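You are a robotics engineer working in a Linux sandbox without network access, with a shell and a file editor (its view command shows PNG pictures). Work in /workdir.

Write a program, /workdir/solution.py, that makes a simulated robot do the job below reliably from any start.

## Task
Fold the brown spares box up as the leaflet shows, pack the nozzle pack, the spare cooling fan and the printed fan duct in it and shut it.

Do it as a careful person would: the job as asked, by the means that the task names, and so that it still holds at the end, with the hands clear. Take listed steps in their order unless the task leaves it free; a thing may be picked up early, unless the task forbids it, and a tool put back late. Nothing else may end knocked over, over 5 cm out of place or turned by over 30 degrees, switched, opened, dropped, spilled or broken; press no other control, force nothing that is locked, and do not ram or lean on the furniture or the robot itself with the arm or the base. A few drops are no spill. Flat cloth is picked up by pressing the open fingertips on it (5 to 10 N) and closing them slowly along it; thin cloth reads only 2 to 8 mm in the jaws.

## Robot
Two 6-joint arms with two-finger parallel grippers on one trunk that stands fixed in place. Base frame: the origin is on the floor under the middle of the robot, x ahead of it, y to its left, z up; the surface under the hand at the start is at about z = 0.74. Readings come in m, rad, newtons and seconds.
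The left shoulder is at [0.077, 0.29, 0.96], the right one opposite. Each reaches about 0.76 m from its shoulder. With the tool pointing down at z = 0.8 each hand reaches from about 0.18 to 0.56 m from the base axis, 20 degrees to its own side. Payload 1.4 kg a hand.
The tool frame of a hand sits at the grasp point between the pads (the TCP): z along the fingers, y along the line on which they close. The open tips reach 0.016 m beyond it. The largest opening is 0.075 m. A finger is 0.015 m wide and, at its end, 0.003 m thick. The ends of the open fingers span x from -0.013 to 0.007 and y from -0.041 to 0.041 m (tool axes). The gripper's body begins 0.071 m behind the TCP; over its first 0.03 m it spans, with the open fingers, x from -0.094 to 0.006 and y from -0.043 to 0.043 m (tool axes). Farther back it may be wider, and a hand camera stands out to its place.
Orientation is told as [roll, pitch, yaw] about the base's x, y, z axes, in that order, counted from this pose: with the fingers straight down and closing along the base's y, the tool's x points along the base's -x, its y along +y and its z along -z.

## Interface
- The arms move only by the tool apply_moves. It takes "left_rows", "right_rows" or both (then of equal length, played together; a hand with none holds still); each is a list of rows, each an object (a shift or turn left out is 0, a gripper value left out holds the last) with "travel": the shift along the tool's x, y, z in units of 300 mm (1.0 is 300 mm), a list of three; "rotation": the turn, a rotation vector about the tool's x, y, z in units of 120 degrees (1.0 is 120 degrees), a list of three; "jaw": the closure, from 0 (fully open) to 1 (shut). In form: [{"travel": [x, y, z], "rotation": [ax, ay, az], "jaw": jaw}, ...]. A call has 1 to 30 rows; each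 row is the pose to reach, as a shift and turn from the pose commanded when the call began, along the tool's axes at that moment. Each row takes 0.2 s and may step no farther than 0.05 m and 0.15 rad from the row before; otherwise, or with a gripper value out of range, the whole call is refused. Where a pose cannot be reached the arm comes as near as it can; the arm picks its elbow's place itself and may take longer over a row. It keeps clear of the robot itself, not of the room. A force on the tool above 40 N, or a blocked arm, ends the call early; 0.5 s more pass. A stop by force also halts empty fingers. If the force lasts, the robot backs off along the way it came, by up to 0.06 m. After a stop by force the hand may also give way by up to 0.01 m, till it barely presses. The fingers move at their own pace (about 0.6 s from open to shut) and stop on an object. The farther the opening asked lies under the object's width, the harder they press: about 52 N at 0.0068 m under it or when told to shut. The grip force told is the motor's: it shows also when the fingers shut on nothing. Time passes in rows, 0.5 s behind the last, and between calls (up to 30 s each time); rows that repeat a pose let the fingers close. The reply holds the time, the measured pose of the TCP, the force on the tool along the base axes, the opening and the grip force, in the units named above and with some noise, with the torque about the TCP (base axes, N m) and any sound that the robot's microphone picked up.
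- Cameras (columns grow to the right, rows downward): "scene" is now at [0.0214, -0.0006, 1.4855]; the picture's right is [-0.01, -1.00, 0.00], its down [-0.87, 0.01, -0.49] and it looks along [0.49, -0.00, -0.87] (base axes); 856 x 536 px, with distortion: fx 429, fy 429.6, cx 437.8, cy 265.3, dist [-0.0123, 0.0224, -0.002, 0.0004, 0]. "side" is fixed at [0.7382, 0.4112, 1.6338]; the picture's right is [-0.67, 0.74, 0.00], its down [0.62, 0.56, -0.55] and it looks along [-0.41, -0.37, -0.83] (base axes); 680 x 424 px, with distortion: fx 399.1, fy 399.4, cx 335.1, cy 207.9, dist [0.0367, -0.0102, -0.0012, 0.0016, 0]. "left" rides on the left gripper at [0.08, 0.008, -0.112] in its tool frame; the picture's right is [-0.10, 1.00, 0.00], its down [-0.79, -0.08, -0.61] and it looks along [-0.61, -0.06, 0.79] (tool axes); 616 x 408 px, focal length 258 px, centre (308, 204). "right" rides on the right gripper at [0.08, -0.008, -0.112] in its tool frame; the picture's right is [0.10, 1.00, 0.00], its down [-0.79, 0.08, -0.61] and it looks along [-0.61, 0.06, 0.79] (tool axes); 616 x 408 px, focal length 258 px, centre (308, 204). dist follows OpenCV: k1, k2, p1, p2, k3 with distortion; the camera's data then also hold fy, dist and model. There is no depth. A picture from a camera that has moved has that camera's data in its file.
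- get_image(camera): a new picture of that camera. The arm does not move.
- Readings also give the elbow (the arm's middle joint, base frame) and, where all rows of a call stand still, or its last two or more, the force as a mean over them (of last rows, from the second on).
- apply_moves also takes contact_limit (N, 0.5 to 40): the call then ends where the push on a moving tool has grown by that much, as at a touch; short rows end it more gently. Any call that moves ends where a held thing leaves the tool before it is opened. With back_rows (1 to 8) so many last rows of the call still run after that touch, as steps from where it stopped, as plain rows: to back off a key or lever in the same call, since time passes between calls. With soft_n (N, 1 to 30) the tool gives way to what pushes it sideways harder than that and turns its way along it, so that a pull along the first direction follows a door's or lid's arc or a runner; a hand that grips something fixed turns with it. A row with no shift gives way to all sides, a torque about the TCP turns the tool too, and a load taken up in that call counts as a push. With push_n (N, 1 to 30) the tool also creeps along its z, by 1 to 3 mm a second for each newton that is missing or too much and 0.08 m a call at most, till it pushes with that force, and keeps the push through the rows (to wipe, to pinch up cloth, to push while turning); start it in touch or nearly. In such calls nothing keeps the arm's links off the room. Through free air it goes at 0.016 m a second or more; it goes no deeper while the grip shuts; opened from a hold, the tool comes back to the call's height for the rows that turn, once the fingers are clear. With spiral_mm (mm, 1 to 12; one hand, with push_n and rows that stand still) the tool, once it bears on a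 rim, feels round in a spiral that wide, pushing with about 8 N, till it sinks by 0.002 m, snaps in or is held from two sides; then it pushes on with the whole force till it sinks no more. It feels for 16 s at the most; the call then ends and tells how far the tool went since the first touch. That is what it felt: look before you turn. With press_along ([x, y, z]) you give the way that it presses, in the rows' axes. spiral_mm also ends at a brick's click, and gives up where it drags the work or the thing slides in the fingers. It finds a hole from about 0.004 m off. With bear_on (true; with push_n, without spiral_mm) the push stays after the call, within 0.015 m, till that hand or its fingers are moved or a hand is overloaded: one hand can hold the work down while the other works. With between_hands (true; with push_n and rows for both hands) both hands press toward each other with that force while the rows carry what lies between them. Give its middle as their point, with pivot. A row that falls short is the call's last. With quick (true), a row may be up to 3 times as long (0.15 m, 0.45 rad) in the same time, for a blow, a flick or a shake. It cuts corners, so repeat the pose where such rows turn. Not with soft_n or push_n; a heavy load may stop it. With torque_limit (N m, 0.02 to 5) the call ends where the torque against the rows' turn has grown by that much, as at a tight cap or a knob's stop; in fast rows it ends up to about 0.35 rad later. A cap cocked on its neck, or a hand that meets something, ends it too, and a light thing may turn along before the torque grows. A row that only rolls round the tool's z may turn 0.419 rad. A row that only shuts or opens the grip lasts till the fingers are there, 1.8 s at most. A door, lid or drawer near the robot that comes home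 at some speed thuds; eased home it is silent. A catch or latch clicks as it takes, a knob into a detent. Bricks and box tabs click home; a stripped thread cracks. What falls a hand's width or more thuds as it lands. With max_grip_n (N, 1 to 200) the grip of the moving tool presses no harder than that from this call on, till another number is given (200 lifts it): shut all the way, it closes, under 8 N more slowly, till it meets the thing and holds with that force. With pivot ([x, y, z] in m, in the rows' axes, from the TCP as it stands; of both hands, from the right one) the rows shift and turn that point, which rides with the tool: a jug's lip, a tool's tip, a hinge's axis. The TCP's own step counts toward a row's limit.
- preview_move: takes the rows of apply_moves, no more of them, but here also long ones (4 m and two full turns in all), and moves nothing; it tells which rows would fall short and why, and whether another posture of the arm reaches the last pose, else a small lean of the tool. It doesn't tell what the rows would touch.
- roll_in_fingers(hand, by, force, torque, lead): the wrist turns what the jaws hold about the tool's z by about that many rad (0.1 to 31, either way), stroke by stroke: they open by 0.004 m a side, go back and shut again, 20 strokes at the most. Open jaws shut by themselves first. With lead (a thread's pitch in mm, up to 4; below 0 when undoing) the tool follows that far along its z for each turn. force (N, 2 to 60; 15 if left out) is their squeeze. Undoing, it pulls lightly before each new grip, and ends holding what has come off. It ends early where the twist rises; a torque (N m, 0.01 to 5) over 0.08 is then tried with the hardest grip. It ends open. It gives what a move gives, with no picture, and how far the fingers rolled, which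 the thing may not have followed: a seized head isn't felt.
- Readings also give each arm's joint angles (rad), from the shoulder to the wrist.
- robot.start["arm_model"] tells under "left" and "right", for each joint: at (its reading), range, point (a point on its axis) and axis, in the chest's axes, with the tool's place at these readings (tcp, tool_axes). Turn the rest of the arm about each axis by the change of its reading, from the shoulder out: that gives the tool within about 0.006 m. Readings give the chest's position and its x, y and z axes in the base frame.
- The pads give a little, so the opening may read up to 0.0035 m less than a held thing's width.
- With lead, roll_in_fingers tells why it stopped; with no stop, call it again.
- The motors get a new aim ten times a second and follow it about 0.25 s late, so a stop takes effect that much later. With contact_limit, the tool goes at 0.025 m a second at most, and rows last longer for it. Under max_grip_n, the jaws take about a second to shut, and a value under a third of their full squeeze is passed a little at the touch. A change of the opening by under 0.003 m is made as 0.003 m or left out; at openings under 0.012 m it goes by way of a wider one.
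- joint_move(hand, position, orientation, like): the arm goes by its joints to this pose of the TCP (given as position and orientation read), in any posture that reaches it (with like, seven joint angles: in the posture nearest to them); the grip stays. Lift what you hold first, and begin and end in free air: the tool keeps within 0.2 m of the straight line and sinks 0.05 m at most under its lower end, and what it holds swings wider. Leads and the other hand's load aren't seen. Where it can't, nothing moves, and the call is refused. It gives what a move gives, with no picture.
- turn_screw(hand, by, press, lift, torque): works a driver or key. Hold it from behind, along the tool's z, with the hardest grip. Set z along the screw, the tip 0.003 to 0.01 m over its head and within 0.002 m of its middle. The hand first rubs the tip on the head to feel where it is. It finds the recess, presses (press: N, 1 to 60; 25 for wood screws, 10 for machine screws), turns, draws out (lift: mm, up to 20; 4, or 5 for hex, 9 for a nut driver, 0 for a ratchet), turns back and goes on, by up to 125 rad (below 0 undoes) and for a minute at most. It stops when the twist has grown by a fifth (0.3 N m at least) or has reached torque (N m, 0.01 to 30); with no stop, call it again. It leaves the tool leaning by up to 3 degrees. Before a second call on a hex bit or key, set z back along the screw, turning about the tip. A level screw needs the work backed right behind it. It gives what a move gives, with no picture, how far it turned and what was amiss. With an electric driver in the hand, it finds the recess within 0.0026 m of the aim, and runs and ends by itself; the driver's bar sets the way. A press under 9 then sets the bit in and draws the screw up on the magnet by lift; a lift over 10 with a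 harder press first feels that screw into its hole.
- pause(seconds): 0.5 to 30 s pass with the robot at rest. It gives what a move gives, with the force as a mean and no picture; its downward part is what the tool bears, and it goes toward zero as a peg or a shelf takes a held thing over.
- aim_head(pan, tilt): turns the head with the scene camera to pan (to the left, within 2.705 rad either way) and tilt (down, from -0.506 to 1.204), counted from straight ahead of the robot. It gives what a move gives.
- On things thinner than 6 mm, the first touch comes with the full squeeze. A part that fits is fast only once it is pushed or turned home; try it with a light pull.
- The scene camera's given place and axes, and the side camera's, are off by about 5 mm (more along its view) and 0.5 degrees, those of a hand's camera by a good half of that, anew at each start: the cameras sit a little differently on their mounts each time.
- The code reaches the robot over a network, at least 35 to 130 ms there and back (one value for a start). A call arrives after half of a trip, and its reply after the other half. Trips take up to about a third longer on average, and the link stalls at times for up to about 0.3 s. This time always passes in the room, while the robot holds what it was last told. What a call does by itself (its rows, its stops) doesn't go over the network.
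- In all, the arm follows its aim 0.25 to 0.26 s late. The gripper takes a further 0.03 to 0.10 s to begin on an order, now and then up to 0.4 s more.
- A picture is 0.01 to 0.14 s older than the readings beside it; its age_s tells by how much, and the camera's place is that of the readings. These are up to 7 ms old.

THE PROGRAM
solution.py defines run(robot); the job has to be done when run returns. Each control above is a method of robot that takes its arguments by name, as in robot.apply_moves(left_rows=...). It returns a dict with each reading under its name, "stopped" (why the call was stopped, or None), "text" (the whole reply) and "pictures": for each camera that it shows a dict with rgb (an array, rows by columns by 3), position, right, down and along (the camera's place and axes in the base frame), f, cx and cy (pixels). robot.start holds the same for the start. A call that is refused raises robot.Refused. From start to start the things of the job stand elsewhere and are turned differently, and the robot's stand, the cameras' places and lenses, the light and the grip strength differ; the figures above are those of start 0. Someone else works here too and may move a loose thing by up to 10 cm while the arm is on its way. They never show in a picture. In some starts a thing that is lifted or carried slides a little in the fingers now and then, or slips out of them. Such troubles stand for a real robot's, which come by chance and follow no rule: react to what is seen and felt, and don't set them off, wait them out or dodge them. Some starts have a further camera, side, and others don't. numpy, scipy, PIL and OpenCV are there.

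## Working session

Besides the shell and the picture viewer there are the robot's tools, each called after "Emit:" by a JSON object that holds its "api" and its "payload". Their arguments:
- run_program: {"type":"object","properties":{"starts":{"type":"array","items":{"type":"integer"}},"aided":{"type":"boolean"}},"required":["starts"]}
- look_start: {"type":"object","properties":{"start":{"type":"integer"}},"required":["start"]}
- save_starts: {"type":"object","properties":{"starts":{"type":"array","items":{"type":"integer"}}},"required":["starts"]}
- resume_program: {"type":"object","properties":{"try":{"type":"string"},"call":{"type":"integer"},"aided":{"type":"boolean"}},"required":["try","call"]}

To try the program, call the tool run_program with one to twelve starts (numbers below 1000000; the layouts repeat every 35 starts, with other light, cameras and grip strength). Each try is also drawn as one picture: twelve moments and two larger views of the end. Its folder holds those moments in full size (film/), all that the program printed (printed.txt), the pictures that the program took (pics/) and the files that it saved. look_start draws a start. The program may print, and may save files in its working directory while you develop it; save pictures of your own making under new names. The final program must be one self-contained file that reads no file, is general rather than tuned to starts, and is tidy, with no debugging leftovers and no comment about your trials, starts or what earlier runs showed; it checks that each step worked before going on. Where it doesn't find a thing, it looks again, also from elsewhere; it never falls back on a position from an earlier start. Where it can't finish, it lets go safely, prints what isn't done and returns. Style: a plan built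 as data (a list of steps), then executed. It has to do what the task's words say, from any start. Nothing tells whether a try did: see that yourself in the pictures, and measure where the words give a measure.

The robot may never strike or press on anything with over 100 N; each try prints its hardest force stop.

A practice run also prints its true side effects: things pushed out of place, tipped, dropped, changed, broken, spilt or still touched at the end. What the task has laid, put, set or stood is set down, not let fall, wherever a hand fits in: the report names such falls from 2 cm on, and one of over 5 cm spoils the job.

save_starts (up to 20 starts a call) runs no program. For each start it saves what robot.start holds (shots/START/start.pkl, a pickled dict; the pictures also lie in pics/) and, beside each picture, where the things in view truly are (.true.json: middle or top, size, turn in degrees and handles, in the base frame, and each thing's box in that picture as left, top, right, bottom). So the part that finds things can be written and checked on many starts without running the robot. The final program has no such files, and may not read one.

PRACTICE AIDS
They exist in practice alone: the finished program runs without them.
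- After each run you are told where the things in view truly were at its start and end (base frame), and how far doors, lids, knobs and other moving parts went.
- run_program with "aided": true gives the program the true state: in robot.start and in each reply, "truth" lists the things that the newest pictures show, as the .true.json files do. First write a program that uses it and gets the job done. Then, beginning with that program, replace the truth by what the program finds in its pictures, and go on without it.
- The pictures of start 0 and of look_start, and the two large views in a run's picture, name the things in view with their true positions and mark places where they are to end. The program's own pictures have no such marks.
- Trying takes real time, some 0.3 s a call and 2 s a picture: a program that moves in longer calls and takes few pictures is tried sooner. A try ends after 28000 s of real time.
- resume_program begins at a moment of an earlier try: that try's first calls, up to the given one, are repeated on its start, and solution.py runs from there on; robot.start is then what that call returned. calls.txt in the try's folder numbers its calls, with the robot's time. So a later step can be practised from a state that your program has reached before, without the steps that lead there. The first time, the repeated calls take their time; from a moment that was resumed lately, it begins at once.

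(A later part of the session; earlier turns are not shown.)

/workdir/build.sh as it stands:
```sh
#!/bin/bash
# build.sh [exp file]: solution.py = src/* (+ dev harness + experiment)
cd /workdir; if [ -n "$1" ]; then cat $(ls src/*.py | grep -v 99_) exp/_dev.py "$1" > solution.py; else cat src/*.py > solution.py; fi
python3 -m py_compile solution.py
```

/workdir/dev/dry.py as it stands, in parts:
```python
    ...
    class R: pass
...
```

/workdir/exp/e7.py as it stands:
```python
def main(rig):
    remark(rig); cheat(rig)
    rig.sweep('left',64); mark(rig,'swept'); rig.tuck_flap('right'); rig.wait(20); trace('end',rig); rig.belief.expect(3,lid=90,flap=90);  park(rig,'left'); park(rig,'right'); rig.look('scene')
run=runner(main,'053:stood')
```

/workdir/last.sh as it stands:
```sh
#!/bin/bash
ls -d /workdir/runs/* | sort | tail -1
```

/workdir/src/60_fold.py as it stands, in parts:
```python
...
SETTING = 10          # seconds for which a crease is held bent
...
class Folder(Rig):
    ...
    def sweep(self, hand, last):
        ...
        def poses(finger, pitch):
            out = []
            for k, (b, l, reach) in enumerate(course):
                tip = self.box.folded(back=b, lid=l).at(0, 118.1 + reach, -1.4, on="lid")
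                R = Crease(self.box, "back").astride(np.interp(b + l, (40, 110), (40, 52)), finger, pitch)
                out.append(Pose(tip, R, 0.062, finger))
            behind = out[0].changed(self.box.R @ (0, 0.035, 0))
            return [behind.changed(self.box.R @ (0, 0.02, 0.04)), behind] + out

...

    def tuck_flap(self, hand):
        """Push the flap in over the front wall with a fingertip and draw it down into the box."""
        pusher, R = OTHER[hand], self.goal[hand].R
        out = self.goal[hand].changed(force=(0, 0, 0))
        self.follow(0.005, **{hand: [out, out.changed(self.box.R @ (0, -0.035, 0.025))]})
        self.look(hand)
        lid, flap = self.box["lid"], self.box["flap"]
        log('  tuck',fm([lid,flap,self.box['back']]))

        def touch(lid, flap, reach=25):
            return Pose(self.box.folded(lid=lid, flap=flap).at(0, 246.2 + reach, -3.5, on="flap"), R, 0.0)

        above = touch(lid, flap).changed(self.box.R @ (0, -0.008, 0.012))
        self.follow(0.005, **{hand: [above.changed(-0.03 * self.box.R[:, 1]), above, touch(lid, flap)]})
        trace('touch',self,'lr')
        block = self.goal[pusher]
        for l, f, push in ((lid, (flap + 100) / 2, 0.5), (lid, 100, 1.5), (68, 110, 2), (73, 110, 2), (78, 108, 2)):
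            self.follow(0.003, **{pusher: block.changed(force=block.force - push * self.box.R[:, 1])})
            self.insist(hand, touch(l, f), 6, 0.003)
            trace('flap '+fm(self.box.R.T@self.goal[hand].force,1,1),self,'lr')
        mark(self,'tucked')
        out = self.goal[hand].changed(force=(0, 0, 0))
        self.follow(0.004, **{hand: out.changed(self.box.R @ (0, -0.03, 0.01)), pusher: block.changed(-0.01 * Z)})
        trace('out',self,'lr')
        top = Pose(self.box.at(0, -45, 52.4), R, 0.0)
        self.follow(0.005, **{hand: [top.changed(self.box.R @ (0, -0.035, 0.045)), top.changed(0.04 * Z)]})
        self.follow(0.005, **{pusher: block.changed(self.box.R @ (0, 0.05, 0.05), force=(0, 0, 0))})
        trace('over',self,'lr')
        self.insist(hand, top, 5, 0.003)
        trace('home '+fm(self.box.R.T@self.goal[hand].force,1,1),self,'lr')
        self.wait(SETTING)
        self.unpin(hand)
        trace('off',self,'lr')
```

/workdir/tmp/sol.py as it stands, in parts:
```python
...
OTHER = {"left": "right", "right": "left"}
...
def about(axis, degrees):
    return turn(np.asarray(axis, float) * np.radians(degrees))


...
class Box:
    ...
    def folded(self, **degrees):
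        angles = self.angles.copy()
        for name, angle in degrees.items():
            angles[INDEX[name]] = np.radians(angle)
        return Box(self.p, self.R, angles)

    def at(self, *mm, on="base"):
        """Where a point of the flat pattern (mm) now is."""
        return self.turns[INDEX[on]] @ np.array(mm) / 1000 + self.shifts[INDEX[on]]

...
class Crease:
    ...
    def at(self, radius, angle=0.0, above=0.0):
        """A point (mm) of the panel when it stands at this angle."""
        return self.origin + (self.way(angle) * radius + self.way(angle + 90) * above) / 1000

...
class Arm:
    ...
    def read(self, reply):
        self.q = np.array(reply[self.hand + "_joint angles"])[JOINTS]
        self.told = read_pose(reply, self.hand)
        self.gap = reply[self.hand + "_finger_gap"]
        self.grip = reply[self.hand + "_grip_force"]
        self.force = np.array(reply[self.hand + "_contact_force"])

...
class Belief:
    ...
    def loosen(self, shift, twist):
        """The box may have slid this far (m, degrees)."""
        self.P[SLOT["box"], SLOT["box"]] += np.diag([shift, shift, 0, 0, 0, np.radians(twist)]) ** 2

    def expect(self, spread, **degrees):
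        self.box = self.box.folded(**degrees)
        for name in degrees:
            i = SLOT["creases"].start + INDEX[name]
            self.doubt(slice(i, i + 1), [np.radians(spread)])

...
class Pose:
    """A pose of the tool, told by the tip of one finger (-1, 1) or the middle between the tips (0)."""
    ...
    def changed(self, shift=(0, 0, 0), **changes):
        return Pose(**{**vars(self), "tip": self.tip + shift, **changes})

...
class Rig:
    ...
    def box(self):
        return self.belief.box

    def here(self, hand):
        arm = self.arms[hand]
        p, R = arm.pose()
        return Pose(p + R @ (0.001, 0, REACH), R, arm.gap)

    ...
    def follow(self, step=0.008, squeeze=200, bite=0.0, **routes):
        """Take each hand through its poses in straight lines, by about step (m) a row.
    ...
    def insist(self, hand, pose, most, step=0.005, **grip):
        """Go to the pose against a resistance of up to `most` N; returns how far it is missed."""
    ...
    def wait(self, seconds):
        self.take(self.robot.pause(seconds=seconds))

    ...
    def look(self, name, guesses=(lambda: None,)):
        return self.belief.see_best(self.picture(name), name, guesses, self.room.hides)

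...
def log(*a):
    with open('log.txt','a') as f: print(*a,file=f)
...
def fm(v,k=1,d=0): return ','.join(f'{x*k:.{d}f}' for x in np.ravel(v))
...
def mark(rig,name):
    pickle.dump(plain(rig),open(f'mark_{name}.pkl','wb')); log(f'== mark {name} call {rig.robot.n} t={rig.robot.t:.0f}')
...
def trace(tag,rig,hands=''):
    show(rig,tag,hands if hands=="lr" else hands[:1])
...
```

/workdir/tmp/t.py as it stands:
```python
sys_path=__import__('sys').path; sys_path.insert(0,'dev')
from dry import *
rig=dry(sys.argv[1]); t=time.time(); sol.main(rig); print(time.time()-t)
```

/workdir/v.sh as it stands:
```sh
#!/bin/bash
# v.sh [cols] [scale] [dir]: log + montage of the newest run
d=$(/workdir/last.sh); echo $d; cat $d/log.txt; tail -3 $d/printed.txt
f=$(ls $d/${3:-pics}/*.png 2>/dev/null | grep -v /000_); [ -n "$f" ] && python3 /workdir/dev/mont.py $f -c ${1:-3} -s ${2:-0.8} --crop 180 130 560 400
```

```bash
cd /workdir && ./v.sh 2 0.8 ov
```

```text
/workdir/runs/054_start0
  sweep (-1, -30) 0.5402062214081715
  pin ((0, -63.5, 52.4), 0, -45, 0) 0.29940286163288465
    look 337 right 392/545 -1.5,-0.5,0.3 
338 pinned r:-2,-64,51 e -2,-1,-1 dR -0,0,1 F 1,1,10 g0/36 | box 3,1,1 y-0 t0 top=88 front=89 inner=91 lid=20 flap=61 sideL=89 wingL=93 sideR=89 wingR=103 back=48 bearL=91
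    look 340 left 104/173 0.3,0.6,0.7 
341 swept l:1,86,145 e 1,2,-1 dR 0,-0,0 F 1,2,0 g62/0 | r:-2,-64,51 e -2,-1,-1 dR 0,0,1 F 1,1,10 g0/36 | box 3,1,1 y-0 t0 lid=24 back=70
342 swept 0.0,0.0,0.0 l:1,37,123 e 1,1,2 dR -0,-0,0 F 4,4,0 g62/0 | r:-2,-64,51 e -2,-1,-1 dR 0,0,1 F 1,-1,10 g0/36 | box 3,1,1 y-0 t0 lid=30 back=88 bearR=91
346 swept -0.2,-1.0,-2.4 l:2,36,90 e 2,1,1 dR -0,-0,0 F 1,2,3 g62/1 | r:-2,-64,51 e -2,-1,-1 dR 0,0,1 F 1,0,11 g0/36 | box 3,1,-0 y-0 t0 lid=45 back=90
350 swept -1.1,1.1,-2.6 l:-1,30,72 e -1,-1,1 dR -0,-0,-0 F 1,0,4 g62/1 | r:-2,-64,51 e -2,-1,-1 dR 0,0,1 F 1,0,10 g0/36 | box 3,1,-0 y-0 t0 lid=65
== mark swept call 350 t=1058
    look 352 right 173/338 -2.5,1.0,0.1 
  tuck 67,59,89
353 touch l:-2,31,71 e -2,0,-1 dR 0,0,0 F 1,-1,3 g62/1 | r:-1,-71,91 e -1,-1,3 dR 0,0,0 F -2,-2,1 g0/36 | box 3,1,-0 y-0 t0 
356 flap 0.1,1.3,-1.0 l:-3,31,70 e -2,-0,-2 dR 0,1,0 F 1,1,1 g62/0 | r:0,-65,82 e 0,-1,1 dR 0,0,0 F 2,1,1 g0/36 | box 2,1,-0 y-0 t0 flap=69 lid=68
361 flap -0.1,3.3,-1.5 l:-5,31,68 e -5,0,-3 dR 0,2,0 F -0,1,2 g62/0 | r:1,-58,74 e 1,-1,-2 dR -0,-0,-0 F -0,-3,0 g0/36 | box 1,3,-0 y1 t0 flap=86 back=88 lid=72
364 flap -0.2,4.1,-2.0 l:-5,32,68 e -5,1,-4 dR 0,1,0 F 2,2,2 g62/0 | r:1,-54,75 e 1,-1,1 dR 0,-0,-0 F -1,-4,2 g0/36 | box 1,5,-0 y1 t0 flap=82 back=86 lid=76
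367 flap 0.0,4.8,-3.6 l:-5,31,69 e -5,-0,-3 dR -0,1,0 F 1,2,2 g62/0 | r:1,-52,73 e 1,3,10 dR 2,-0,1 F -1,-6,8 g0/36 | box 1,6,-0 y1 t0 
369 flap 0.0,4.8,-3.6 l:-5,32,69 e -5,1,-3 dR -0,1,0 F 1,3,3 g62/0 | r:2,-51,73 e 2,5,21 dR 3,-0,1 F 2,-5,9 g0/36 | box 1,7,-0 y2 t0 
== mark tucked call 369 t=1080
370 out l:-7,30,61 e -6,-1,-0 dR -0,1,0 F -1,-0,4 g62/2 | r:-2,-87,62 e -2,-1,-1 dR 0,0,0 F 0,1,-2 g0/36 | box 0,8,-0 y1 t0 flap=55 lid=84
372 over l:1,80,122 e 1,-1,0 dR 0,-0,0 F 0,-1,-0 g62/0 | r:-0,-46,96 e 0,-1,3 dR 1,-0,0 F -2,-2,0 g0/36 | box -0,10,-0 y1 t0 lid=71
376 home 0.2,2.3,-3.5 l:0,81,122 e 0,0,-0 dR 0,-0,0 F 0,-1,-1 g62/0 | r:1,-43,57 e 1,2,5 dR 1,-1,0 F -5,-5,4 g0/36 | box 1,24,-0 y1 t0 lid=84
378 off l:0,81,122 e 0,0,-0 dR 0,-0,0 F 0,-1,-0 g62/0 | r:0,-45,95 e 0,-0,3 dR 1,0,0 F 4,4,-2 g0/36 | box 1,26,1 y1 t0 lid=68 back=84 bearR=89
379 end box 1,26,1 y1 t0 
    look 382 scene 127/561  back=84/49 lid=86/49 flap=90/58
```

```bash
cd /workdir && python3 - <<'EOF'
s=open('src/60_fold.py').read()
s=s.replace("np.interp(b + l, (40, 110), (40, 52))","np.interp(b + l, (40, 110), (40, 48))").replace("Pose(tip, R, 0.062, finger)","Pose(tip, R, 0.062 if k < 4 else 0.055, finger)")
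a=s.index("        block = self.goal[pusher]"); b=s.index("        mark(self,'tucked')")
s=s[:a]+'''        block = self.goal[pusher]
        for l, f in ((lid, (flap + 100) / 2), (lid, 100), (lid, 110), (66, 110), (73, 110), (78, 108)):
            self.insist(hand, touch(l, f), 6, 0.003)
            self.insist(pusher, block, 6, 0.003)
            trace('flap '+fm(self.box.R.T@self.goal[hand].force,1,1)+' '+fm(self.box.R.T@self.goal[pusher].force,1,1),self,'lr')
            if f == 110 and l == lid:
                self.belief.expect(6, flap=105, lid=lid + 2)
                self.belief.loosen(0.004, 1)
                self.look(hand)
'''+s[b:]
s=s.replace("def touch(lid, flap, reach=25)","def touch(lid, flap, reach=27)")
open('src/60_fold.py','w').write(s)
EOF
sed -i "s/sweep('left',64)/sweep('left',58)/" exp/e7.py; ./build.sh exp/e7.py; python3 tmp/t.py 053:stood | tail -40
```

```text
  sweep (-1, -30) 0.5096338732333625
  pin ((0, -63.5, 52.4), 0, -45, 0) 0.3378821846541478
  tuck 58,63,88
0.6220302581787109
```

Emit:
{"api": "resume_program", "payload": {"try": "053_start0", "call": 335, "aided": true}}

```text
start 0: the program ran to its end; ended at 1154 s after 65 calls; force stops 0; side effects: none; picture: runs/055_start0/film.png
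truly, at the start (base frame, m): brown spares box middle [0.389, 0.134, 0.741], turned -5.0 degrees; nozzle pack middle [0.34, -0.228, 0.758], turned 111.0 degrees; brown spares box inside top [0.389, 0.136, 0.743], turned -5.0 degrees; spare cooling fan middle [0.499, -0.167, 0.759], turned 111.0 degrees; printed fan duct middle [0.42, -0.198, 0.759], turned 111.0 degrees; spares order board middle [0.424, -0.196, 0.744], turned 111.0 degrees; brown spares box left side middle [0.278, 0.144, 0.741], turned to -0.0 degrees (shut 90.0, open 0.0); brown spares box left front ear middle [0.27, 0.049, 0.741], turned to -0.0 degrees (shut 90.0, open 0.0); brown spares box left back ear middle [0.286, 0.237, 0.741], turned to 0.0 degrees (shut 90.0, open 0.0); brown spares box front wall middle [0.381, 0.041, 0.741], turned to -0.0 degrees (shut 90.0, open 0.0); brown spares box back wall middle [0.397, 0.228, 0.741], turned to -0.0 degrees (shut 90.0, open 0.0); brown spares box inner wall middle [0.376, -0.014, 0.741], turned to 0.0 degrees (shut 90.0, open 0.0); brown spares box wall top middle [0.379, 0.013, 0.741], turned to -0.0 degrees (shut 90.0, open 0.0); brown spares box left lid wing middle [0.305, 0.327, 0.741], turned to 0.0 degrees (shut 90.0, open 0.0); brown spares box right side middle [0.5, 0.125, 0.741], turned to -0.0 degrees (shut 90.0, open 0.0); brown spares box lid middle [0.404, 0.316, 0.741], turned to -0.0 degrees (shut 90.0, open 0.0)
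truly, at the end (base frame, m): brown spares box middle [0.381, 0.137, 0.742], turned -4.0 degrees; nozzle pack middle [0.34, -0.228, 0.758], turned 111.0 degrees; brown spares box inside top [0.381, 0.139, 0.743], turned -4.0 degrees; spare cooling fan middle [0.499, -0.167, 0.759], turned 111.0 degrees; printed fan duct middle [0.42, -0.198, 0.759], turned 111.0 degrees; brown spares box lid flap middle [0.386, 0.214, 0.916], turned to 63.7 degrees (shut 90.0, open 0.0); brown spares box left lid wing middle [0.306, 0.221, 0.846], turned to 92.6 degrees (shut 90.0, open 0.0); brown spares box lid middle [0.388, 0.234, 0.844], turned to 41.4 degrees (shut 90.0, open 0.0); brown spares box right lid wing middle [0.464, 0.211, 0.846], turned to 103.0 degrees (shut 90.0, open 0.0); brown spares box left back ear middle [0.326, 0.206, 0.766], turned to 90.0 degrees (shut 90.0, open 0.0); brown spares box back wall middle [0.387, 0.221, 0.761], turned to 50.7 degrees (shut 90.0, open 0.0); brown spares box right back ear middle [0.445, 0.199, 0.766], turned to 90.0 degrees (shut 90.0, open 0.0); spares order board middle [0.424, -0.196, 0.744], turned 111.0 degrees; brown spares box left side middle [0.295, 0.143, 0.766], turned to 89.1 degrees (shut 90.0, open 0.0); yellow towel middle [0.625, 0.639, 0.765], its own corners [[0.655, 0.739, 0.748], [0.555, 0.658, 0.741], [0.599, 0.518, 0.743], [0.674, 0.686, 0.755]], 20% lying open; brown spares box right side middle [0.468, 0.131, 0.766], turned to 89.1 degrees (shut 90.0, open 0.0)
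truly, parts that move: brown spares box left side turns from 90 (shut) to 0 (open) degrees: -0 at the start, -0 to 89.2 on the way, 89.1 at the end; brown spares box left front ear turns from 90 (shut) to 0 (open) degrees: -0 at the start, -0 to -0 on the way, -0 at the end; brown spares box left back ear turns from 90 (shut) to 0 (open) degrees: 0 at the start, 0 to 90.8 on the way, 90 at the end; brown spares box front wall turns from 90 (shut) to 0 (open) degrees: -0 at the start, -0 to 89.4 on the way, 89.4 at the end; brown spares box back wall turns from 90 (shut) to 0 (open) degrees: -0 at the start, -0 to 90.5 on the way, 50.7 at the end; brown spares box inner wall turns from 90 (shut) to 0 (open) degrees: 0 at the start, 0 to 91.3 on the way, 91.3 at the end; brown spares box wall top turns from 90 (shut) to 0 (open) degrees: -0 at the start, -0 to 88 on the way, 87.9 at the end; brown spares box left lid wing turns from 90 (shut) to 0 (open) degrees: 0 at the start, 0 to 92.8 on the way, 92.6 at the end
```

```bash
cd /workdir && ./v.sh 2 0.8 ov
```

```text
/workdir/runs/055_start0
  sweep (-1, -30) 0.5180432400579758
  pin ((0, -63.5, 52.4), 0, -45, 0) 0.3358662308408511
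    look 337 right 373/546 -1.6,-0.6,0.1 
338 pinned r:1,-65,52 e 1,-2,-1 dR 0,-0,0 F 2,4,10 g0/36 | box 3,1,1 y-0 t0 top=88 front=89 inner=91 lid=20 flap=61 sideL=89 wingL=93 sideR=89 wingR=103 back=48 bearL=91
    look 340 left 107/175 0.0,1.3,0.5 
341 swept l:0,86,145 e 0,2,-1 dR 0,0,0 F 2,3,-0 g62/0 | r:-1,-64,52 e -1,-0,-0 dR 0,-0,1 F 1,-0,11 g0/36 | box 3,1,1 y-0 t0 lid=24 back=70
343 swept 0.6,-0.9,-0.9 l:1,36,122 e 1,-0,1 dR -0,-0,0 F -1,1,2 g62/0 | r:-1,-64,52 e -1,-0,-0 dR 0,-0,1 F 1,1,11 g0/36 | box 3,1,1 y-0 t0 lid=30 back=89 bearR=91
347 swept -0.2,-1.1,-2.6 l:1,36,88 e 1,1,-1 dR 0,-0,0 F 1,2,4 g62/0 | r:-1,-64,52 e -1,-0,-0 dR 0,-0,1 F 0,1,11 g0/36 | box 3,1,-0 y-0 t0 lid=46
349 swept -0.1,-1.0,-3.0 l:-0,32,77 e -0,-1,1 dR -0,0,0 F -0,1,4 g56/0 | r:-1,-64,52 e -1,-0,-0 dR 0,-0,1 F 1,-0,11 g0/36 | box 3,1,-0 y-0 t0 lid=59
== mark swept call 349 t=1058
    look 351 right 216/371 -3.8,1.6,0.8 
  tuck 60,60,89
352 touch l:-0,32,77 e 0,-1,1 dR -0,0,0 F 0,1,4 g56/1 | r:-1,-67,106 e -1,-1,3 dR 0,0,0 F -1,-2,0 g0/36 | box 3,1,-0 y-0 t0 
355 flap 0.1,1.7,-1.3 -0.1,-1.0,-3.0 l:-1,32,76 e -0,-1,0 dR -0,0,0 F 0,0,4 g56/1 | r:-0,-61,96 e -0,0,1 dR 0,0,0 F 1,-0,1 g0/36 | box 3,1,-0 y-0 t0 flap=74
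360 flap 0.1,3.0,-1.1 -0.1,-1.0,-3.0 l:-0,34,75 e 0,-0,-1 dR 0,0,0 F -0,1,4 g55/1 | r:1,-55,87 e 1,-2,-3 dR -0,-0,-0 F -0,-3,-2 g0/36 | box 3,1,-0 y-0 t0 flap=88 lid=65
368 flap 0.0,3.7,-1.8 -0.6,-2.0,-0.5 l:-1,37,71 e -1,3,-5 dR 2,1,0 F 0,2,-3 g56/2 | r:-0,-48,89 e -0,2,2 dR 1,-0,0 F 0,-3,2 g0/36 | box 2,4,1 y1 t0 flap=86 back=85 lid=72 bearL=89
    look 369 right 234/320 0.7,-2.9,-0.1 back=90/85 lid=66/72
376 flap 0.3,3.5,-1.7 -0.3,-2.7,0.5 l:-0,31,76 e -1,-0,-0 dR -0,0,0 F -0,2,-2 g55/0 | r:-0,-53,74 e -0,-0,-1 dR 0,-0,0 F 0,-2,-1 g0/36 | box 4,-5,-0 y-0 t0 flap=107 lid=67 bearR=89
383 flap 0.4,1.9,-0.9 0.5,-0.7,-2.4 l:-0,26,81 e -1,-5,5 dR -2,0,-1 F -2,0,3 g56/1 | r:-1,-54,59 e -1,1,-0 dR 1,-0,0 F 0,0,-1 g0/36 | box 3,-12,-0 y-0 t0 flap=63 back=82 lid=62
389 flap 0.2,1.4,-1.0 0.3,0.1,-2.4 l:0,31,76 e -0,-1,0 dR -0,0,-0 F -2,-1,3 g56/0 | r:-1,-57,48 e -1,-0,-1 dR 0,-0,0 F -2,-0,1 g0/36 | box 3,-12,-0 y-0 t0 lid=64
== mark tucked call 389 t=1097
390 out l:0,29,68 e -0,-2,2 dR -0,-0,-0 F 0,0,4 g56/0 | r:-2,-87,60 e -2,-0,1 dR 0,0,0 F 2,2,-1 g0/37 | box 3,-12,-0 y-0 t0 back=85 lid=72
392 over l:1,82,126 e 0,0,1 dR 0,-0,0 F 0,-0,-1 g55/0 | r:-1,-57,77 e -1,-12,-15 dR -2,1,-1 F -2,-3,-0 g0/36 | box 2,-38,1 y2 t0 lid=41 back=51
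394 home 0.1,1.0,-0.5 l:1,82,126 e 0,0,1 dR 0,-0,0 F 0,-0,-1 g55/0 | r:1,-45,53 e 1,-0,1 dR 1,-0,-0 F -0,-1,2 g0/36 | box 2,-38,1 y2 t0 
396 off l:1,82,126 e 0,0,1 dR 0,-0,0 F -0,-1,-0 g55/0 | r:0,-46,93 e 0,-1,0 dR 0,0,0 F -0,0,-1 g0/36 | box 2,-38,1 y2 t0 
397 end box 2,-38,1 y2 t0 
    look 400 scene 107/517  back=90/51 lid=86/41 flap=90/64
```

```bash
cd /workdir; python3 - <<'EOF'
s=open('src/60_fold.py').read()
a=s.index("    def tuck_flap")
s=s[:a]+'''    def tuck_flap(self, hand):
        """Push the flap's edge in over the front wall with the side of the fingers, and let the other hand shut the lid."""
        pusher = OTHER[hand]
        out = self.goal[hand].changed(force=(0, 0, 0))
        R = about(self.box.R[:, 0], -30) @ out.R

        def paddle(y, z):
            return Pose(self.box.at(0, y, z), R, 0.0)

        self.follow(0.005, **{hand: [out, out.changed(self.box.R @ (0, -0.03, 0.012)), paddle(-100, 62)]})
        self.look(hand)
        log('  tuck',fm([self.box["lid"],self.box["flap"],self.box['back']]))
        block = self.goal[pusher]
        for y, z, push in ((-84, 63, 0), (-72, 58, 0.5), (-62, 56, 1.5), (-55, 55, 2)):
            self.follow(0.003, **{pusher: block.changed(force=block.force - push * self.box.R[:, 1])})
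            self.insist(hand, paddle(y, z), 6, 0.003)
            trace('flap '+fm(self.box.R.T@self.goal[hand].force,1,1),self,'lr')
        self.belief.expect(6, flap=103)
        self.belief.loosen(0.004, 1)
        self.look(hand)
        for lid in (74, 80, 84):
            self.insist(pusher, block.changed(tip=self.box.folded(back=88, lid=lid).at(0, 162, -1.4, on="lid")), 9, 0.003)
            trace('down '+fm(self.box.R.T@self.goal[pusher].force,1,1),self,'lr')
        mark(self,'tucked')
        self.follow(0.004, **{hand: paddle(-90, 62)})
        trace('out',self,'lr')
        self.insist(pusher, block.changed(tip=self.box.folded(back=88, lid=92).at(0, 162, -1.4, on="lid")), 9, 0.003)
        trace('home '+fm(self.box.R.T@self.goal[pusher].force,1,1),self,'lr')
        self.wait(SETTING)
        self.follow(0.005, **{pusher: block.changed(self.box.R @ (0, 0.05, 0.03), force=(0, 0, 0))})
        trace('off',self,'lr')


'''
open('src/60_fold.py','w').write(s)
EOF
sed -i "s/sweep('left',58)/sweep('left',66)/; s/rig.wait(20); trace('end',rig);/[(rig.wait(20), trace('end',rig)) for _ in range(3)];/" exp/e7.py; ./build.sh exp/e7.py; python3 tmp/t.py 053:stood | tail -40
```

```text
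  sweep (-1, -30) 0.5096338732333625
  pin ((0, -63.5, 52.4), 0, -45, 0) 0.25242839782641197
  tuck 66,63,88
0.43642711639404297
```

Emit:
{"api": "resume_program", "payload": {"try": "053_start0", "call": 335, "aided": true}}

```text
start 0: the program ran to its end; ended at 1173 s after 48 calls; force stops 0; side effects: none; picture: runs/056_start0/film.png
truly, at the start (base frame, m): brown spares box middle [0.389, 0.134, 0.741], turned -5.0 degrees; nozzle pack middle [0.34, -0.228, 0.758], turned 111.0 degrees; brown spares box inside top [0.389, 0.136, 0.743], turned -5.0 degrees; spare cooling fan middle [0.499, -0.167, 0.759], turned 111.0 degrees; printed fan duct middle [0.42, -0.198, 0.759], turned 111.0 degrees; spares order board middle [0.424, -0.196, 0.744], turned 111.0 degrees; brown spares box left side middle [0.278, 0.144, 0.741], turned to -0.0 degrees (shut 90.0, open 0.0); brown spares box left front ear middle [0.27, 0.049, 0.741], turned to -0.0 degrees (shut 90.0, open 0.0); brown spares box left back ear middle [0.286, 0.237, 0.741], turned to 0.0 degrees (shut 90.0, open 0.0); brown spares box front wall middle [0.381, 0.041, 0.741], turned to -0.0 degrees (shut 90.0, open 0.0); brown spares box back wall middle [0.397, 0.228, 0.741], turned to -0.0 degrees (shut 90.0, open 0.0); brown spares box inner wall middle [0.376, -0.014, 0.741], turned to 0.0 degrees (shut 90.0, open 0.0); brown spares box wall top middle [0.379, 0.013, 0.741], turned to -0.0 degrees (shut 90.0, open 0.0); brown spares box left lid wing middle [0.305, 0.327, 0.741], turned to 0.0 degrees (shut 90.0, open 0.0); brown spares box right side middle [0.5, 0.125, 0.741], turned to -0.0 degrees (shut 90.0, open 0.0); brown spares box lid middle [0.404,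 0.316, 0.741], turned to -0.0 degrees (shut 90.0, open 0.0)
truly, at the end (base frame, m): brown spares box middle [0.38, 0.137, 0.742], turned -6.0 degrees; nozzle pack middle [0.34, -0.228, 0.758], turned 111.0 degrees; brown spares box inside top [0.38, 0.139, 0.743], turned -6.0 degrees; spare cooling fan middle [0.499, -0.167, 0.759], turned 111.0 degrees; printed fan duct middle [0.42, -0.198, 0.759], turned 111.0 degrees; brown spares box left lid wing middle [0.307, 0.215, 0.843], turned to 92.8 degrees (shut 90.0, open 0.0); brown spares box lid flap middle [0.386, 0.194, 0.913], turned to 57.3 degrees (shut 90.0, open 0.0); brown spares box lid middle [0.389, 0.225, 0.843], turned to 49.0 degrees (shut 90.0, open 0.0); brown spares box left back ear middle [0.328, 0.209, 0.766], turned to 89.2 degrees (shut 90.0, open 0.0); brown spares box right lid wing middle [0.465, 0.198, 0.843], turned to 103.2 degrees (shut 90.0, open 0.0); brown spares box back wall middle [0.389, 0.221, 0.761], turned to 51.6 degrees (shut 90.0, open 0.0); brown spares box right back ear middle [0.446, 0.197, 0.766], turned to 88.6 degrees (shut 90.0, open 0.0); spares order board middle [0.424, -0.196, 0.744], turned 111.0 degrees; brown spares box left side middle [0.294, 0.147, 0.766], turned to 89.1 degrees (shut 90.0, open 0.0); yellow towel middle [0.625, 0.639, 0.765], its own corners [[0.655, 0.739, 0.748], [0.555, 0.658, 0.741], [0.599, 0.518, 0.743], [0.674, 0.686, 0.755]], 20% lying open
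truly, parts that move: brown spares box left side turns from 90 (shut) to 0 (open) degrees: -0 at the start, -0 to 89.2 on the way, 89.1 at the end; brown spares box left front ear turns from 90 (shut) to 0 (open) degrees: -0 at the start, -0 to 89.6 on the way, 89.6 at the end; brown spares box left back ear turns from 90 (shut) to 0 (open) degrees: 0 at the start, 0 to 90.9 on the way, 89.2 at the end; brown spares box front wall turns from 90 (shut) to 0 (open) degrees: -0 at the start, -0 to 89.4 on the way, 89.4 at the end; brown spares box back wall turns from 90 (shut) to 0 (open) degrees: -0 at the start, -0 to 90.5 on the way, 51.6 at the end; brown spares box inner wall turns from 90 (shut) to 0 (open) degrees: 0 at the start, 0 to 91.3 on the way, 91.3 at the end; brown spares box wall top turns from 90 (shut) to 0 (open) degrees: -0 at the start, -0 to 88 on the way, 87.9 at the end; brown spares box left lid wing turns from 90 (shut) to 0 (open) degrees: 0 at the start, 0 to 92.8 on the way, 92.8 at the end
```

```bash
cd /workdir && ./v.sh 2 0.8 ov
```

```text
/workdir/runs/056_start0
  sweep (-1, -30) 0.5180432400579758
  pin ((0, -63.5, 52.4), 0, -45, 0) 0.24480625922999183
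    look 337 right 373/546 -1.6,-0.6,0.1 
338 pinned r:1,-65,52 e 1,-2,-1 dR 0,-0,0 F 2,4,10 g0/36 | box 3,1,1 y-0 t0 top=88 front=89 inner=91 lid=20 flap=61 sideL=89 wingL=93 sideR=89 wingR=103 back=48 bearL=91
    look 340 left 107/175 0.0,1.3,0.5 
341 swept l:1,86,145 e 1,2,-0 dR 0,-0,0 F 4,5,-1 g62/0 | r:-1,-64,52 e -1,-0,-0 dR 0,-0,1 F 1,-0,11 g0/36 | box 3,1,1 y-0 t0 lid=24 back=70
343 swept 0.7,-1.1,-1.0 l:0,36,122 e 0,-0,1 dR -0,-0,0 F -2,-0,1 g62/0 | r:-1,-64,52 e -1,-0,-0 dR 0,-0,1 F 1,1,11 g0/36 | box 3,1,-0 y-0 t0 lid=30 back=89 bearR=91
347 swept -0.2,-0.8,-2.3 l:1,34,89 e 1,-2,0 dR 0,-0,-0 F 2,1,1 g62/0 | r:-1,-64,52 e -1,-0,-0 dR 0,-0,1 F 0,0,11 g0/36 | box 3,1,-0 y-0 t0 lid=46 back=90
349 swept 0.8,-2.0,-3.4 l:2,31,73 e 2,1,2 dR 0,-0,0 F -2,2,4 g56/2 | r:-1,-64,52 e -1,-0,-0 dR 0,-0,1 F 1,0,10 g0/36 | box 3,1,-0 y-0 t0 lid=64
== mark swept call 349 t=1058
    look 351 right 168/347 0.1,0.8,1.4 fearL=85/90
  tuck 64,60,91
355 flap -0.1,0.3,-0.7 l:2,31,72 e 2,1,2 dR 0,-0,0 F -1,1,4 g55/1 | r:-0,-86,62 e -0,-2,-1 dR 0,0,0 F 1,1,1 g0/36 | box 3,-0,-0 y-0 t0 fearL=90
360 flap -0.0,2.2,-0.3 l:1,29,72 e 1,-1,2 dR -0,-0,-0 F 0,3,4 g56/0 | r:-1,-75,55 e -1,-3,-3 dR -0,0,0 F 5,2,-3 g0/36 | box 2,-2,-0 y-0 t0 flap=82
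363 flap -0.0,2.6,0.3 l:1,27,74 e 1,-3,4 dR -1,-0,-0 F -2,1,6 g56/1 | r:-1,-62,55 e -1,-0,-1 dR 1,0,0 F 7,5,-2 g0/36 | box 2,-4,-0 y-0 t0 flap=104 lid=61
368 flap 0.1,2.9,-0.5 l:2,26,75 e 2,-4,5 dR -2,-0,0 F 0,3,3 g55/0 | r:0,-54,53 e 0,1,-2 dR 1,0,0 F -7,-10,1 g0/36 | box 2,-7,-0 y1 t0 flap=116 back=88
    look 369 right 159/298 0.1,8.7,0.1 flap=123/116
371 down 2.4,-6.0,-6.2 l:6,30,74 e 6,0,11 dR -2,-2,-0 F -2,9,13 g56/3 | r:2,-51,52 e 0,-4,-3 dR -0,0,0 F -0,-5,-1 g0/36 | box 7,-1,-0 y-1 t0 flap=114 back=90
372 down 2.4,-6.0,-6.2 l:6,28,74 e 6,0,14 dR -2,-2,-0 F -4,7,14 g56/4 | r:3,-53,51 e 1,-6,-4 dR -1,0,-0 F -1,-7,-0 g0/36 | box 8,-2,-0 y-1 t0 
373 down 2.4,-6.0,-6.2 l:8,27,74 e 8,-0,17 dR -2,-3,0 F -5,10,15 g56/5 | r:4,-54,51 e 2,-7,-4 dR -1,0,-0 F -1,-6,-0 g0/36 | box 8,-3,-0 y-1 t0 
== mark tucked call 373 t=1083
374 out l:8,22,66 e 8,-6,10 dR -1,-2,-1 F 1,2,6 g56/1 | r:-1,-92,61 e -1,-2,-1 dR -0,-1,1 F 7,8,-2 g0/36 | box 8,-10,-0 y-1 t0 flap=67 lid=72
375 home 2.4,-6.0,-6.2 l:5,20,58 e 5,-7,8 dR -1,-1,-1 F -1,2,6 g56/3 | r:-0,-93,60 e -0,-3,-2 dR -0,-1,1 F 2,2,0 g0/36 | box 6,-11,-0 y-1 t0 flap=55 lid=82
377 off l:4,89,102 e 1,0,1 dR 0,0,0 F -1,-2,-1 g55/0 | r:-0,-93,60 e -0,-3,-2 dR -0,-1,1 F 2,3,-1 g0/36 | box 4,-28,1 y0 t0 lid=49 back=52 bearL=89 flap=57 bearR=89
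378 end box 4,-28,1 y0 t0 
379 end box 4,-28,1 y0 t0 
380 end box 4,-28,1 y0 t0 
    look 383 scene 133/457  back=91/52 lid=85/49 flap=90/57
```

```bash
cd /workdir && python3 - <<'EOF'
s=open('src/60_fold.py').read()
a=s.index("    def tuck_flap")
s=s[:a]+'''    def tuck_flap(self, hand):
        """Push the flap's edge in over the front wall with the side of the fingers, and let the other hand shut the lid."""
        pusher = OTHER[hand]
        out, block = self.goal[hand].changed(force=(0, 0, 0)), self.goal[pusher]

        def paddle(y, z, lean):
            return Pose(self.box.at(0, y, z), about(self.box.R[:, 0], lean - 45) @ out.R, 0.0)

        def cradle(lid, forward, down):
            return block.changed(tip=self.box.folded(back=89, lid=lid).at(0, 162, -1.4, on="lid"), force=self.box.R @ (0, -forward, -down))

        self.follow(0.005, **{pusher: cradle(66, 0.5, 2.5)})
        self.follow(0.005, **{hand: [out, out.changed(self.box.R @ (0, -0.03, 0.012)), paddle(-100, 62, 15)]})
        self.look(hand)
        log('  tuck',fm([self.box["lid"],self.box["flap"],self.box['back']]))
        for y, z, lean, push in ((-72, 58, 15, 1), (-63, 56, 20, 1.5), (-58, 55, 32, 1.5)):
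            self.follow(0.003, **{pusher: cradle(66, push, 2.5)})
            self.insist(hand, paddle(y, z, lean), 5, 0.003)
            trace('flap '+fm(self.box.R.T@self.goal[hand].force,1,1),self,'lr')
        self.belief.expect(6, flap=100)
        self.belief.loosen(0.004, 1)
        self.look(hand)
        self.insist(hand, paddle(-58, 55, 32), 5, 0.003)
        for lid, down in ((74, 3), (80, 4), (82, 6), (82, 8)):
            self.follow(0.002, **{pusher: cradle(lid, 1.5, down)})
            trace('down',self,'lr')
        mark(self,'tucked')
        self.follow(0.004, **{hand: paddle(-90, 62, 32), pusher: cradle(88, 0, 6)})
        trace('out',self,'lr')
        self.follow(0.002, **{pusher: cradle(91, 0, 9)})
        trace('home',self,'lr')
        self.wait(SETTING)
        self.follow(0.005, **{pusher: [self.here(pusher), self.here(pusher).changed(self.box.R @ (0, 0.05, 0.03))]})
        trace('off',self,'lr')


'''
open('src/60_fold.py','w').write(s)
EOF
sed -i "s/rig.sweep('left',66); mark(rig,'swept'); //; s/053:stood/056:swept/" exp/e7.py; ./build.sh exp/e7.py; python3 tmp/t.py 056:swept | tail -40
```

```text
  tuck 66,60,88
0.17176532745361328
```

Emit:
{"api": "resume_program", "payload": {"try": "056_start0", "call": 349, "aided": true}}

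```text
start 0: the program ran to its end; ended at 1173 s after 34 calls; force stops 0; side effects: none; picture: runs/057_start0/film.png
truly, at the start (base frame, m): brown spares box middle [0.389, 0.134, 0.741], turned -5.0 degrees; nozzle pack middle [0.34, -0.228, 0.758], turned 111.0 degrees; brown spares box inside top [0.389, 0.136, 0.743], turned -5.0 degrees; spare cooling fan middle [0.499, -0.167, 0.759], turned 111.0 degrees; printed fan duct middle [0.42, -0.198, 0.759], turned 111.0 degrees; spares order board middle [0.424, -0.196, 0.744], turned 111.0 degrees; brown spares box left side middle [0.278, 0.144, 0.741], turned to -0.0 degrees (shut 90.0, open 0.0); brown spares box left front ear middle [0.27, 0.049, 0.741], turned to -0.0 degrees (shut 90.0, open 0.0); brown spares box left back ear middle [0.286, 0.237, 0.741], turned to 0.0 degrees (shut 90.0, open 0.0); brown spares box front wall middle [0.381, 0.041, 0.741], turned to -0.0 degrees (shut 90.0, open 0.0); brown spares box back wall middle [0.397, 0.228, 0.741], turned to -0.0 degrees (shut 90.0, open 0.0); brown spares box inner wall middle [0.376, -0.014, 0.741], turned to 0.0 degrees (shut 90.0, open 0.0); brown spares box wall top middle [0.379, 0.013, 0.741], turned to -0.0 degrees (shut 90.0, open 0.0); brown spares box left lid wing middle [0.305, 0.327, 0.741], turned to 0.0 degrees (shut 90.0, open 0.0); brown spares box right side middle [0.5, 0.125, 0.741], turned to -0.0 degrees (shut 90.0, open 0.0); brown spares box lid middle [0.404, 0.316, 0.741], turned to -0.0 degrees (shut 90.0, open 0.0)
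truly, at the end (base frame, m): brown spares box middle [0.385, 0.153, 0.742], turned -8.0 degrees; nozzle pack middle [0.34, -0.228, 0.758], turned 111.0 degrees; brown spares box inside top [0.385, 0.155, 0.743], turned -8.0 degrees; spare cooling fan middle [0.499, -0.167, 0.759], turned 111.0 degrees; printed fan duct middle [0.42, -0.198, 0.759], turned 111.0 degrees; brown spares box left lid wing middle [0.313, 0.226, 0.839], turned to 92.8 degrees (shut 90.0, open 0.0); brown spares box lid middle [0.396, 0.233, 0.842], turned to 54.2 degrees (shut 90.0, open 0.0); brown spares box lid flap middle [0.391, 0.198, 0.912], turned to 46.8 degrees (shut 90.0, open 0.0); brown spares box left back ear middle [0.335, 0.227, 0.766], turned to 88.3 degrees (shut 90.0, open 0.0); brown spares box back wall middle [0.396, 0.236, 0.761], turned to 52.2 degrees (shut 90.0, open 0.0); brown spares box right lid wing middle [0.471, 0.205, 0.84], turned to 102.9 degrees (shut 90.0, open 0.0); brown spares box right back ear middle [0.453, 0.211, 0.766], turned to 88.5 degrees (shut 90.0, open 0.0); brown spares box left side middle [0.299, 0.165, 0.766], turned to 89.1 degrees (shut 90.0, open 0.0); spares order board middle [0.424, -0.196, 0.744], turned 111.0 degrees; yellow towel middle [0.625, 0.639, 0.765], its own corners [[0.655, 0.739, 0.748], [0.555, 0.658, 0.741], [0.599, 0.518, 0.743], [0.674, 0.686, 0.755]], 20% lying open; brown spares box right side middle [0.471, 0.141, 0.766], turned to 89.1 degrees (shut 90.0, open 0.0)
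truly, parts that move: brown spares box left side turns from 90 (shut) to 0 (open) degrees: -0 at the start, -0 to 89.2 on the way, 89.1 at the end; brown spares box left front ear turns from 90 (shut) to 0 (open) degrees: -0 at the start, -0 to 89.6 on the way, 89.6 at the end; brown spares box left back ear turns from 90 (shut) to 0 (open) degrees: 0 at the start, 0 to 90.9 on the way, 88.3 at the end; brown spares box front wall turns from 90 (shut) to 0 (open) degrees: -0 at the start, -0 to 89.7 on the way, 89.4 at the end; brown spares box back wall turns from 90 (shut) to 0 (open) degrees: -0 at the start, -0 to 90.5 on the way, 52.2 at the end; brown spares box inner wall turns from 90 (shut) to 0 (open) degrees: 0 at the start, 0 to 91.3 on the way, 91.3 at the end; brown spares box wall top turns from 90 (shut) to 0 (open) degrees: -0 at the start, -0 to 88 on the way, 87.8 at the end; brown spares box left lid wing turns from 90 (shut) to 0 (open) degrees: 0 at the start, 0 to 92.8 on the way, 92.8 at the end
```

```bash
cd /workdir && ./v.sh 2 0.8 ov
```

```text
/workdir/runs/057_start0
    look 352 right 209/354 -0.1,1.5,1.1 sideL=93/89 fearL=85/90 wingL=88/93
  tuck 63,61,91
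357 flap -0.1,2.1,-0.5 l:2,31,72 e 2,-0,3 dR -0,-0,-0 F -1,1,5 g56/1 | r:0,-76,55 e 0,-4,-3 dR -0,0,-0 F 0,-4,-1 g0/36 | box 3,0,-0 y-0 t0 top=88 flap=78 back=90 front=89 inner=91 lid=65 bearL=91 fearL=90 bearR=91 wingL=93 sideL=89
362 flap -0.5,2.7,1.2 l:2,30,74 e 2,-1,5 dR -1,-1,0 F 1,3,4 g56/1 | r:1,-63,57 e 1,-0,1 dR 0,0,-0 F -0,-3,-2 g0/36 | box 3,-2,-0 y-0 t0 flap=96 lid=62 wingR=103
364 flap -0.5,2.7,1.2 l:2,30,74 e 2,-1,5 dR -1,-1,0 F 0,4,5 g56/1 | r:0,-58,56 e 0,-0,1 dR 1,0,0 F 4,2,-2 g0/36 | box 3,-2,-0 y-0 t0 flap=98
    look 365 right 195/309 -0.0,2.8,-0.8 sideL=93/89 wingL=88/93 flap=107/98
370 down l:4,31,74 e 4,2,11 dR -2,-1,1 F -1,6,8 g56/1 | r:2,-58,56 e 2,0,1 dR 1,-0,-0 F 1,-3,-1 g0/36 | box 5,-2,-0 y-0 t0 
371 down l:6,27,74 e 6,0,16 dR -3,-2,0 F -3,4,12 g56/3 | r:2,-58,56 e 2,-0,1 dR 1,-0,-0 F 1,-3,-1 g0/36 | box 6,-5,-0 y-1 t0 flap=102
372 down l:6,27,75 e 6,0,18 dR -3,-2,0 F -3,6,16 g56/4 | r:2,-59,56 e 2,-1,1 dR 0,-0,-0 F 2,-1,-1 g0/36 | box 6,-5,-0 y-1 t0 
373 down l:7,26,75 e 7,-0,18 dR -3,-2,0 F -2,5,13 g56/4 | r:2,-60,55 e 2,-2,-0 dR -0,-0,-0 F 2,-1,-2 g0/36 | box 6,-5,-0 y-1 t0 flap=100
== mark tucked call 373 t=1084
374 out l:4,28,57 e 4,2,5 dR -1,-1,0 F -1,-0,6 g56/2 | r:-1,-96,59 e -1,-6,-3 dR -1,0,-0 F 1,1,-2 g0/36 | box 5,-4,-0 y-1 t0 back=88 flap=44 lid=86
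375 home l:5,29,57 e 5,3,7 dR -1,-2,0 F 1,2,12 g54/10 | r:0,-97,59 e 0,-7,-3 dR -1,0,-0 F 1,2,-1 g0/36 | box 5,-4,-0 y-1 t0 flap=26 lid=89
377 off l:6,98,69 e 0,-1,0 dR 0,-0,0 F -1,-2,-1 g55/0 | r:0,-97,59 e 0,-7,-3 dR -1,0,-0 F 1,1,-0 g0/36 | box 6,-17,1 y-1 t0 lid=54 back=52 bearL=88 bearR=88 flap=47
378 end box 6,-17,1 y-1 t0 
379 end box 6,-17,1 y-1 t0 
380 end box 6,-17,1 y-1 t0 
    look 383 scene 126/524  sideL=93/89 back=91/52 lid=93/54 wingL=87/93 flap=90/47
```

```bash
cd /workdir && python3 - <<'EOF'
s=open('src/60_fold.py').read()
a=s.index("        for y, z, lean, push in ((-72"); b=s.index("        mark(self,'tucked')")
s=s[:a]+'''        self.follow(0.003, **{hand: paddle(-88, 74, 15)})
        for y, z, push in ((-72, 68, 1), (-61, 64, 1.5)):
            self.follow(0.003, **{pusher: cradle(66, push, 2.5)})
            self.insist(hand, paddle(y, z, 17), 5, 0.003)
            trace('flap '+fm(self.box.R.T@self.goal[hand].force,1,1),self,'lr')
        force = self.goal[hand].force
        for y, lean, lid, down in ((-60, 20, 74, 3), (-58, 23, 78, 4), (-56, 27, 80, 5), (-55, 30, 80, 6)):
            self.follow(0.002, **{hand: paddle(y, 53, lean).changed(force=force), pusher: cradle(lid, 1.5, down)})
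            trace('down',self,'lr')
            self.follow(0.002, **{hand: paddle(y, 63, lean).changed(force=force)})
            trace('up',self,'lr')
'''+s[b:]
s=s.replace("paddle(-100, 62, 15)","paddle(-100, 70, 15)")
open('src/60_fold.py','w').write(s)
EOF
./build.sh exp/e7.py; python3 tmp/t.py 056:swept | tail -40
```

```text
  tuck 66,60,88
0.4501159191131592
```

Emit:
{"api": "resume_program", "payload": {"try": "056_start0", "call": 349, "aided": true}}

```text
start 0: the program ran to its end; ended at 1177 s after 32 calls; force stops 0; side effects: none; picture: runs/058_start0/film.png
truly, at the start (base frame, m): brown spares box middle [0.389, 0.134, 0.741], turned -5.0 degrees; nozzle pack middle [0.34, -0.228, 0.758], turned 111.0 degrees; brown spares box inside top [0.389, 0.136, 0.743], turned -5.0 degrees; spare cooling fan middle [0.499, -0.167, 0.759], turned 111.0 degrees; printed fan duct middle [0.42, -0.198, 0.759], turned 111.0 degrees; spares order board middle [0.424, -0.196, 0.744], turned 111.0 degrees; brown spares box left side middle [0.278, 0.144, 0.741], turned to -0.0 degrees (shut 90.0, open 0.0); brown spares box left front ear middle [0.27, 0.049, 0.741], turned to -0.0 degrees (shut 90.0, open 0.0); brown spares box left back ear middle [0.286, 0.237, 0.741], turned to 0.0 degrees (shut 90.0, open 0.0); brown spares box front wall middle [0.381, 0.041, 0.741], turned to -0.0 degrees (shut 90.0, open 0.0); brown spares box back wall middle [0.397, 0.228, 0.741], turned to -0.0 degrees (shut 90.0, open 0.0); brown spares box inner wall middle [0.376, -0.014, 0.741], turned to 0.0 degrees (shut 90.0, open 0.0); brown spares box wall top middle [0.379, 0.013, 0.741], turned to -0.0 degrees (shut 90.0, open 0.0); brown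 spares box left lid wing middle [0.305, 0.327, 0.741], turned to 0.0 degrees (shut 90.0, open 0.0); brown spares box right side middle [0.5, 0.125, 0.741], turned to -0.0 degrees (shut 90.0, open 0.0); brown spares box lid middle [0.404, 0.316, 0.741], turned to -0.0 degrees (shut 90.0, open 0.0)
truly, at the end (base frame, m): brown spares box middle [0.382, 0.17, 0.742], turned -8.0 degrees; nozzle pack middle [0.34, -0.228, 0.758], turned 111.0 degrees; brown spares box inside top [0.382, 0.172, 0.743], turned -8.0 degrees; spare cooling fan middle [0.499, -0.167, 0.759], turned 111.0 degrees; printed fan duct middle [0.42, -0.198, 0.759], turned 111.0 degrees; brown spares box left back ear middle [0.332, 0.243, 0.766], turned to 89.5 degrees (shut 90.0, open 0.0); brown spares box back wall middle [0.391, 0.24, 0.766], turned to 87.7 degrees (shut 90.0, open 0.0); brown spares box left lid wing middle [0.302, 0.186, 0.769], turned to 92.8 degrees (shut 90.0, open 0.0); brown spares box left side middle [0.296, 0.181, 0.766], turned to 89.7 degrees (shut 90.0, open 0.0); brown spares box lid middle [0.383, 0.177, 0.787], turned to 95.3 degrees (shut 90.0, open 0.0); spares order board middle [0.424, -0.196, 0.744], turned 111.0 degrees; brown spares box right lid wing middle [0.46, 0.165, 0.769], turned to 102.7 degrees (shut 90.0, open 0.0); yellow towel middle [0.625, 0.639, 0.765], its own corners [[0.655, 0.739, 0.748], [0.555, 0.658, 0.741], [0.599, 0.518, 0.743], [0.674, 0.686, 0.755]], 20% lying open; brown spares box right side middle [0.468, 0.159, 0.766], turned to 89.7 degrees (shut 90.0, open 0.0); brown spares box wall top middle [0.374, 0.105, 0.791], turned to 87.6 degrees (shut 90.0, open 0.0); brown spares box lid flap middle [0.375, 0.113, 0.764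], turned to 84.4 degrees (shut 90.0, open 0.0)
truly, parts that move: brown spares box left side turns from 90 (shut) to 0 (open) degrees: -0 at the start, -0 to 89.7 on the way, 89.7 at the end; brown spares box left front ear turns from 90 (shut) to 0 (open) degrees: -0 at the start, -0 to 89.6 on the way, 89.6 at the end; brown spares box left back ear turns from 90 (shut) to 0 (open) degrees: 0 at the start, 0 to 90.9 on the way, 89.5 at the end; brown spares box front wall turns from 90 (shut) to 0 (open) degrees: -0 at the start, -0 to 89.4 on the way, 89.4 at the end; brown spares box back wall turns from 90 (shut) to 0 (open) degrees: -0 at the start, -0 to 90.5 on the way, 87.7 at the end; brown spares box inner wall turns from 90 (shut) to 0 (open) degrees: 0 at the start, 0 to 91.6 on the way, 91.6 at the end; brown spares box wall top turns from 90 (shut) to 0 (open) degrees: -0 at the start, -0 to 88 on the way, 87.6 at the end; brown spares box left lid wing turns from 90 (shut) to 0 (open) degrees: 0 at the start, 0 to 92.8 on the way, 92.8 at the end
```

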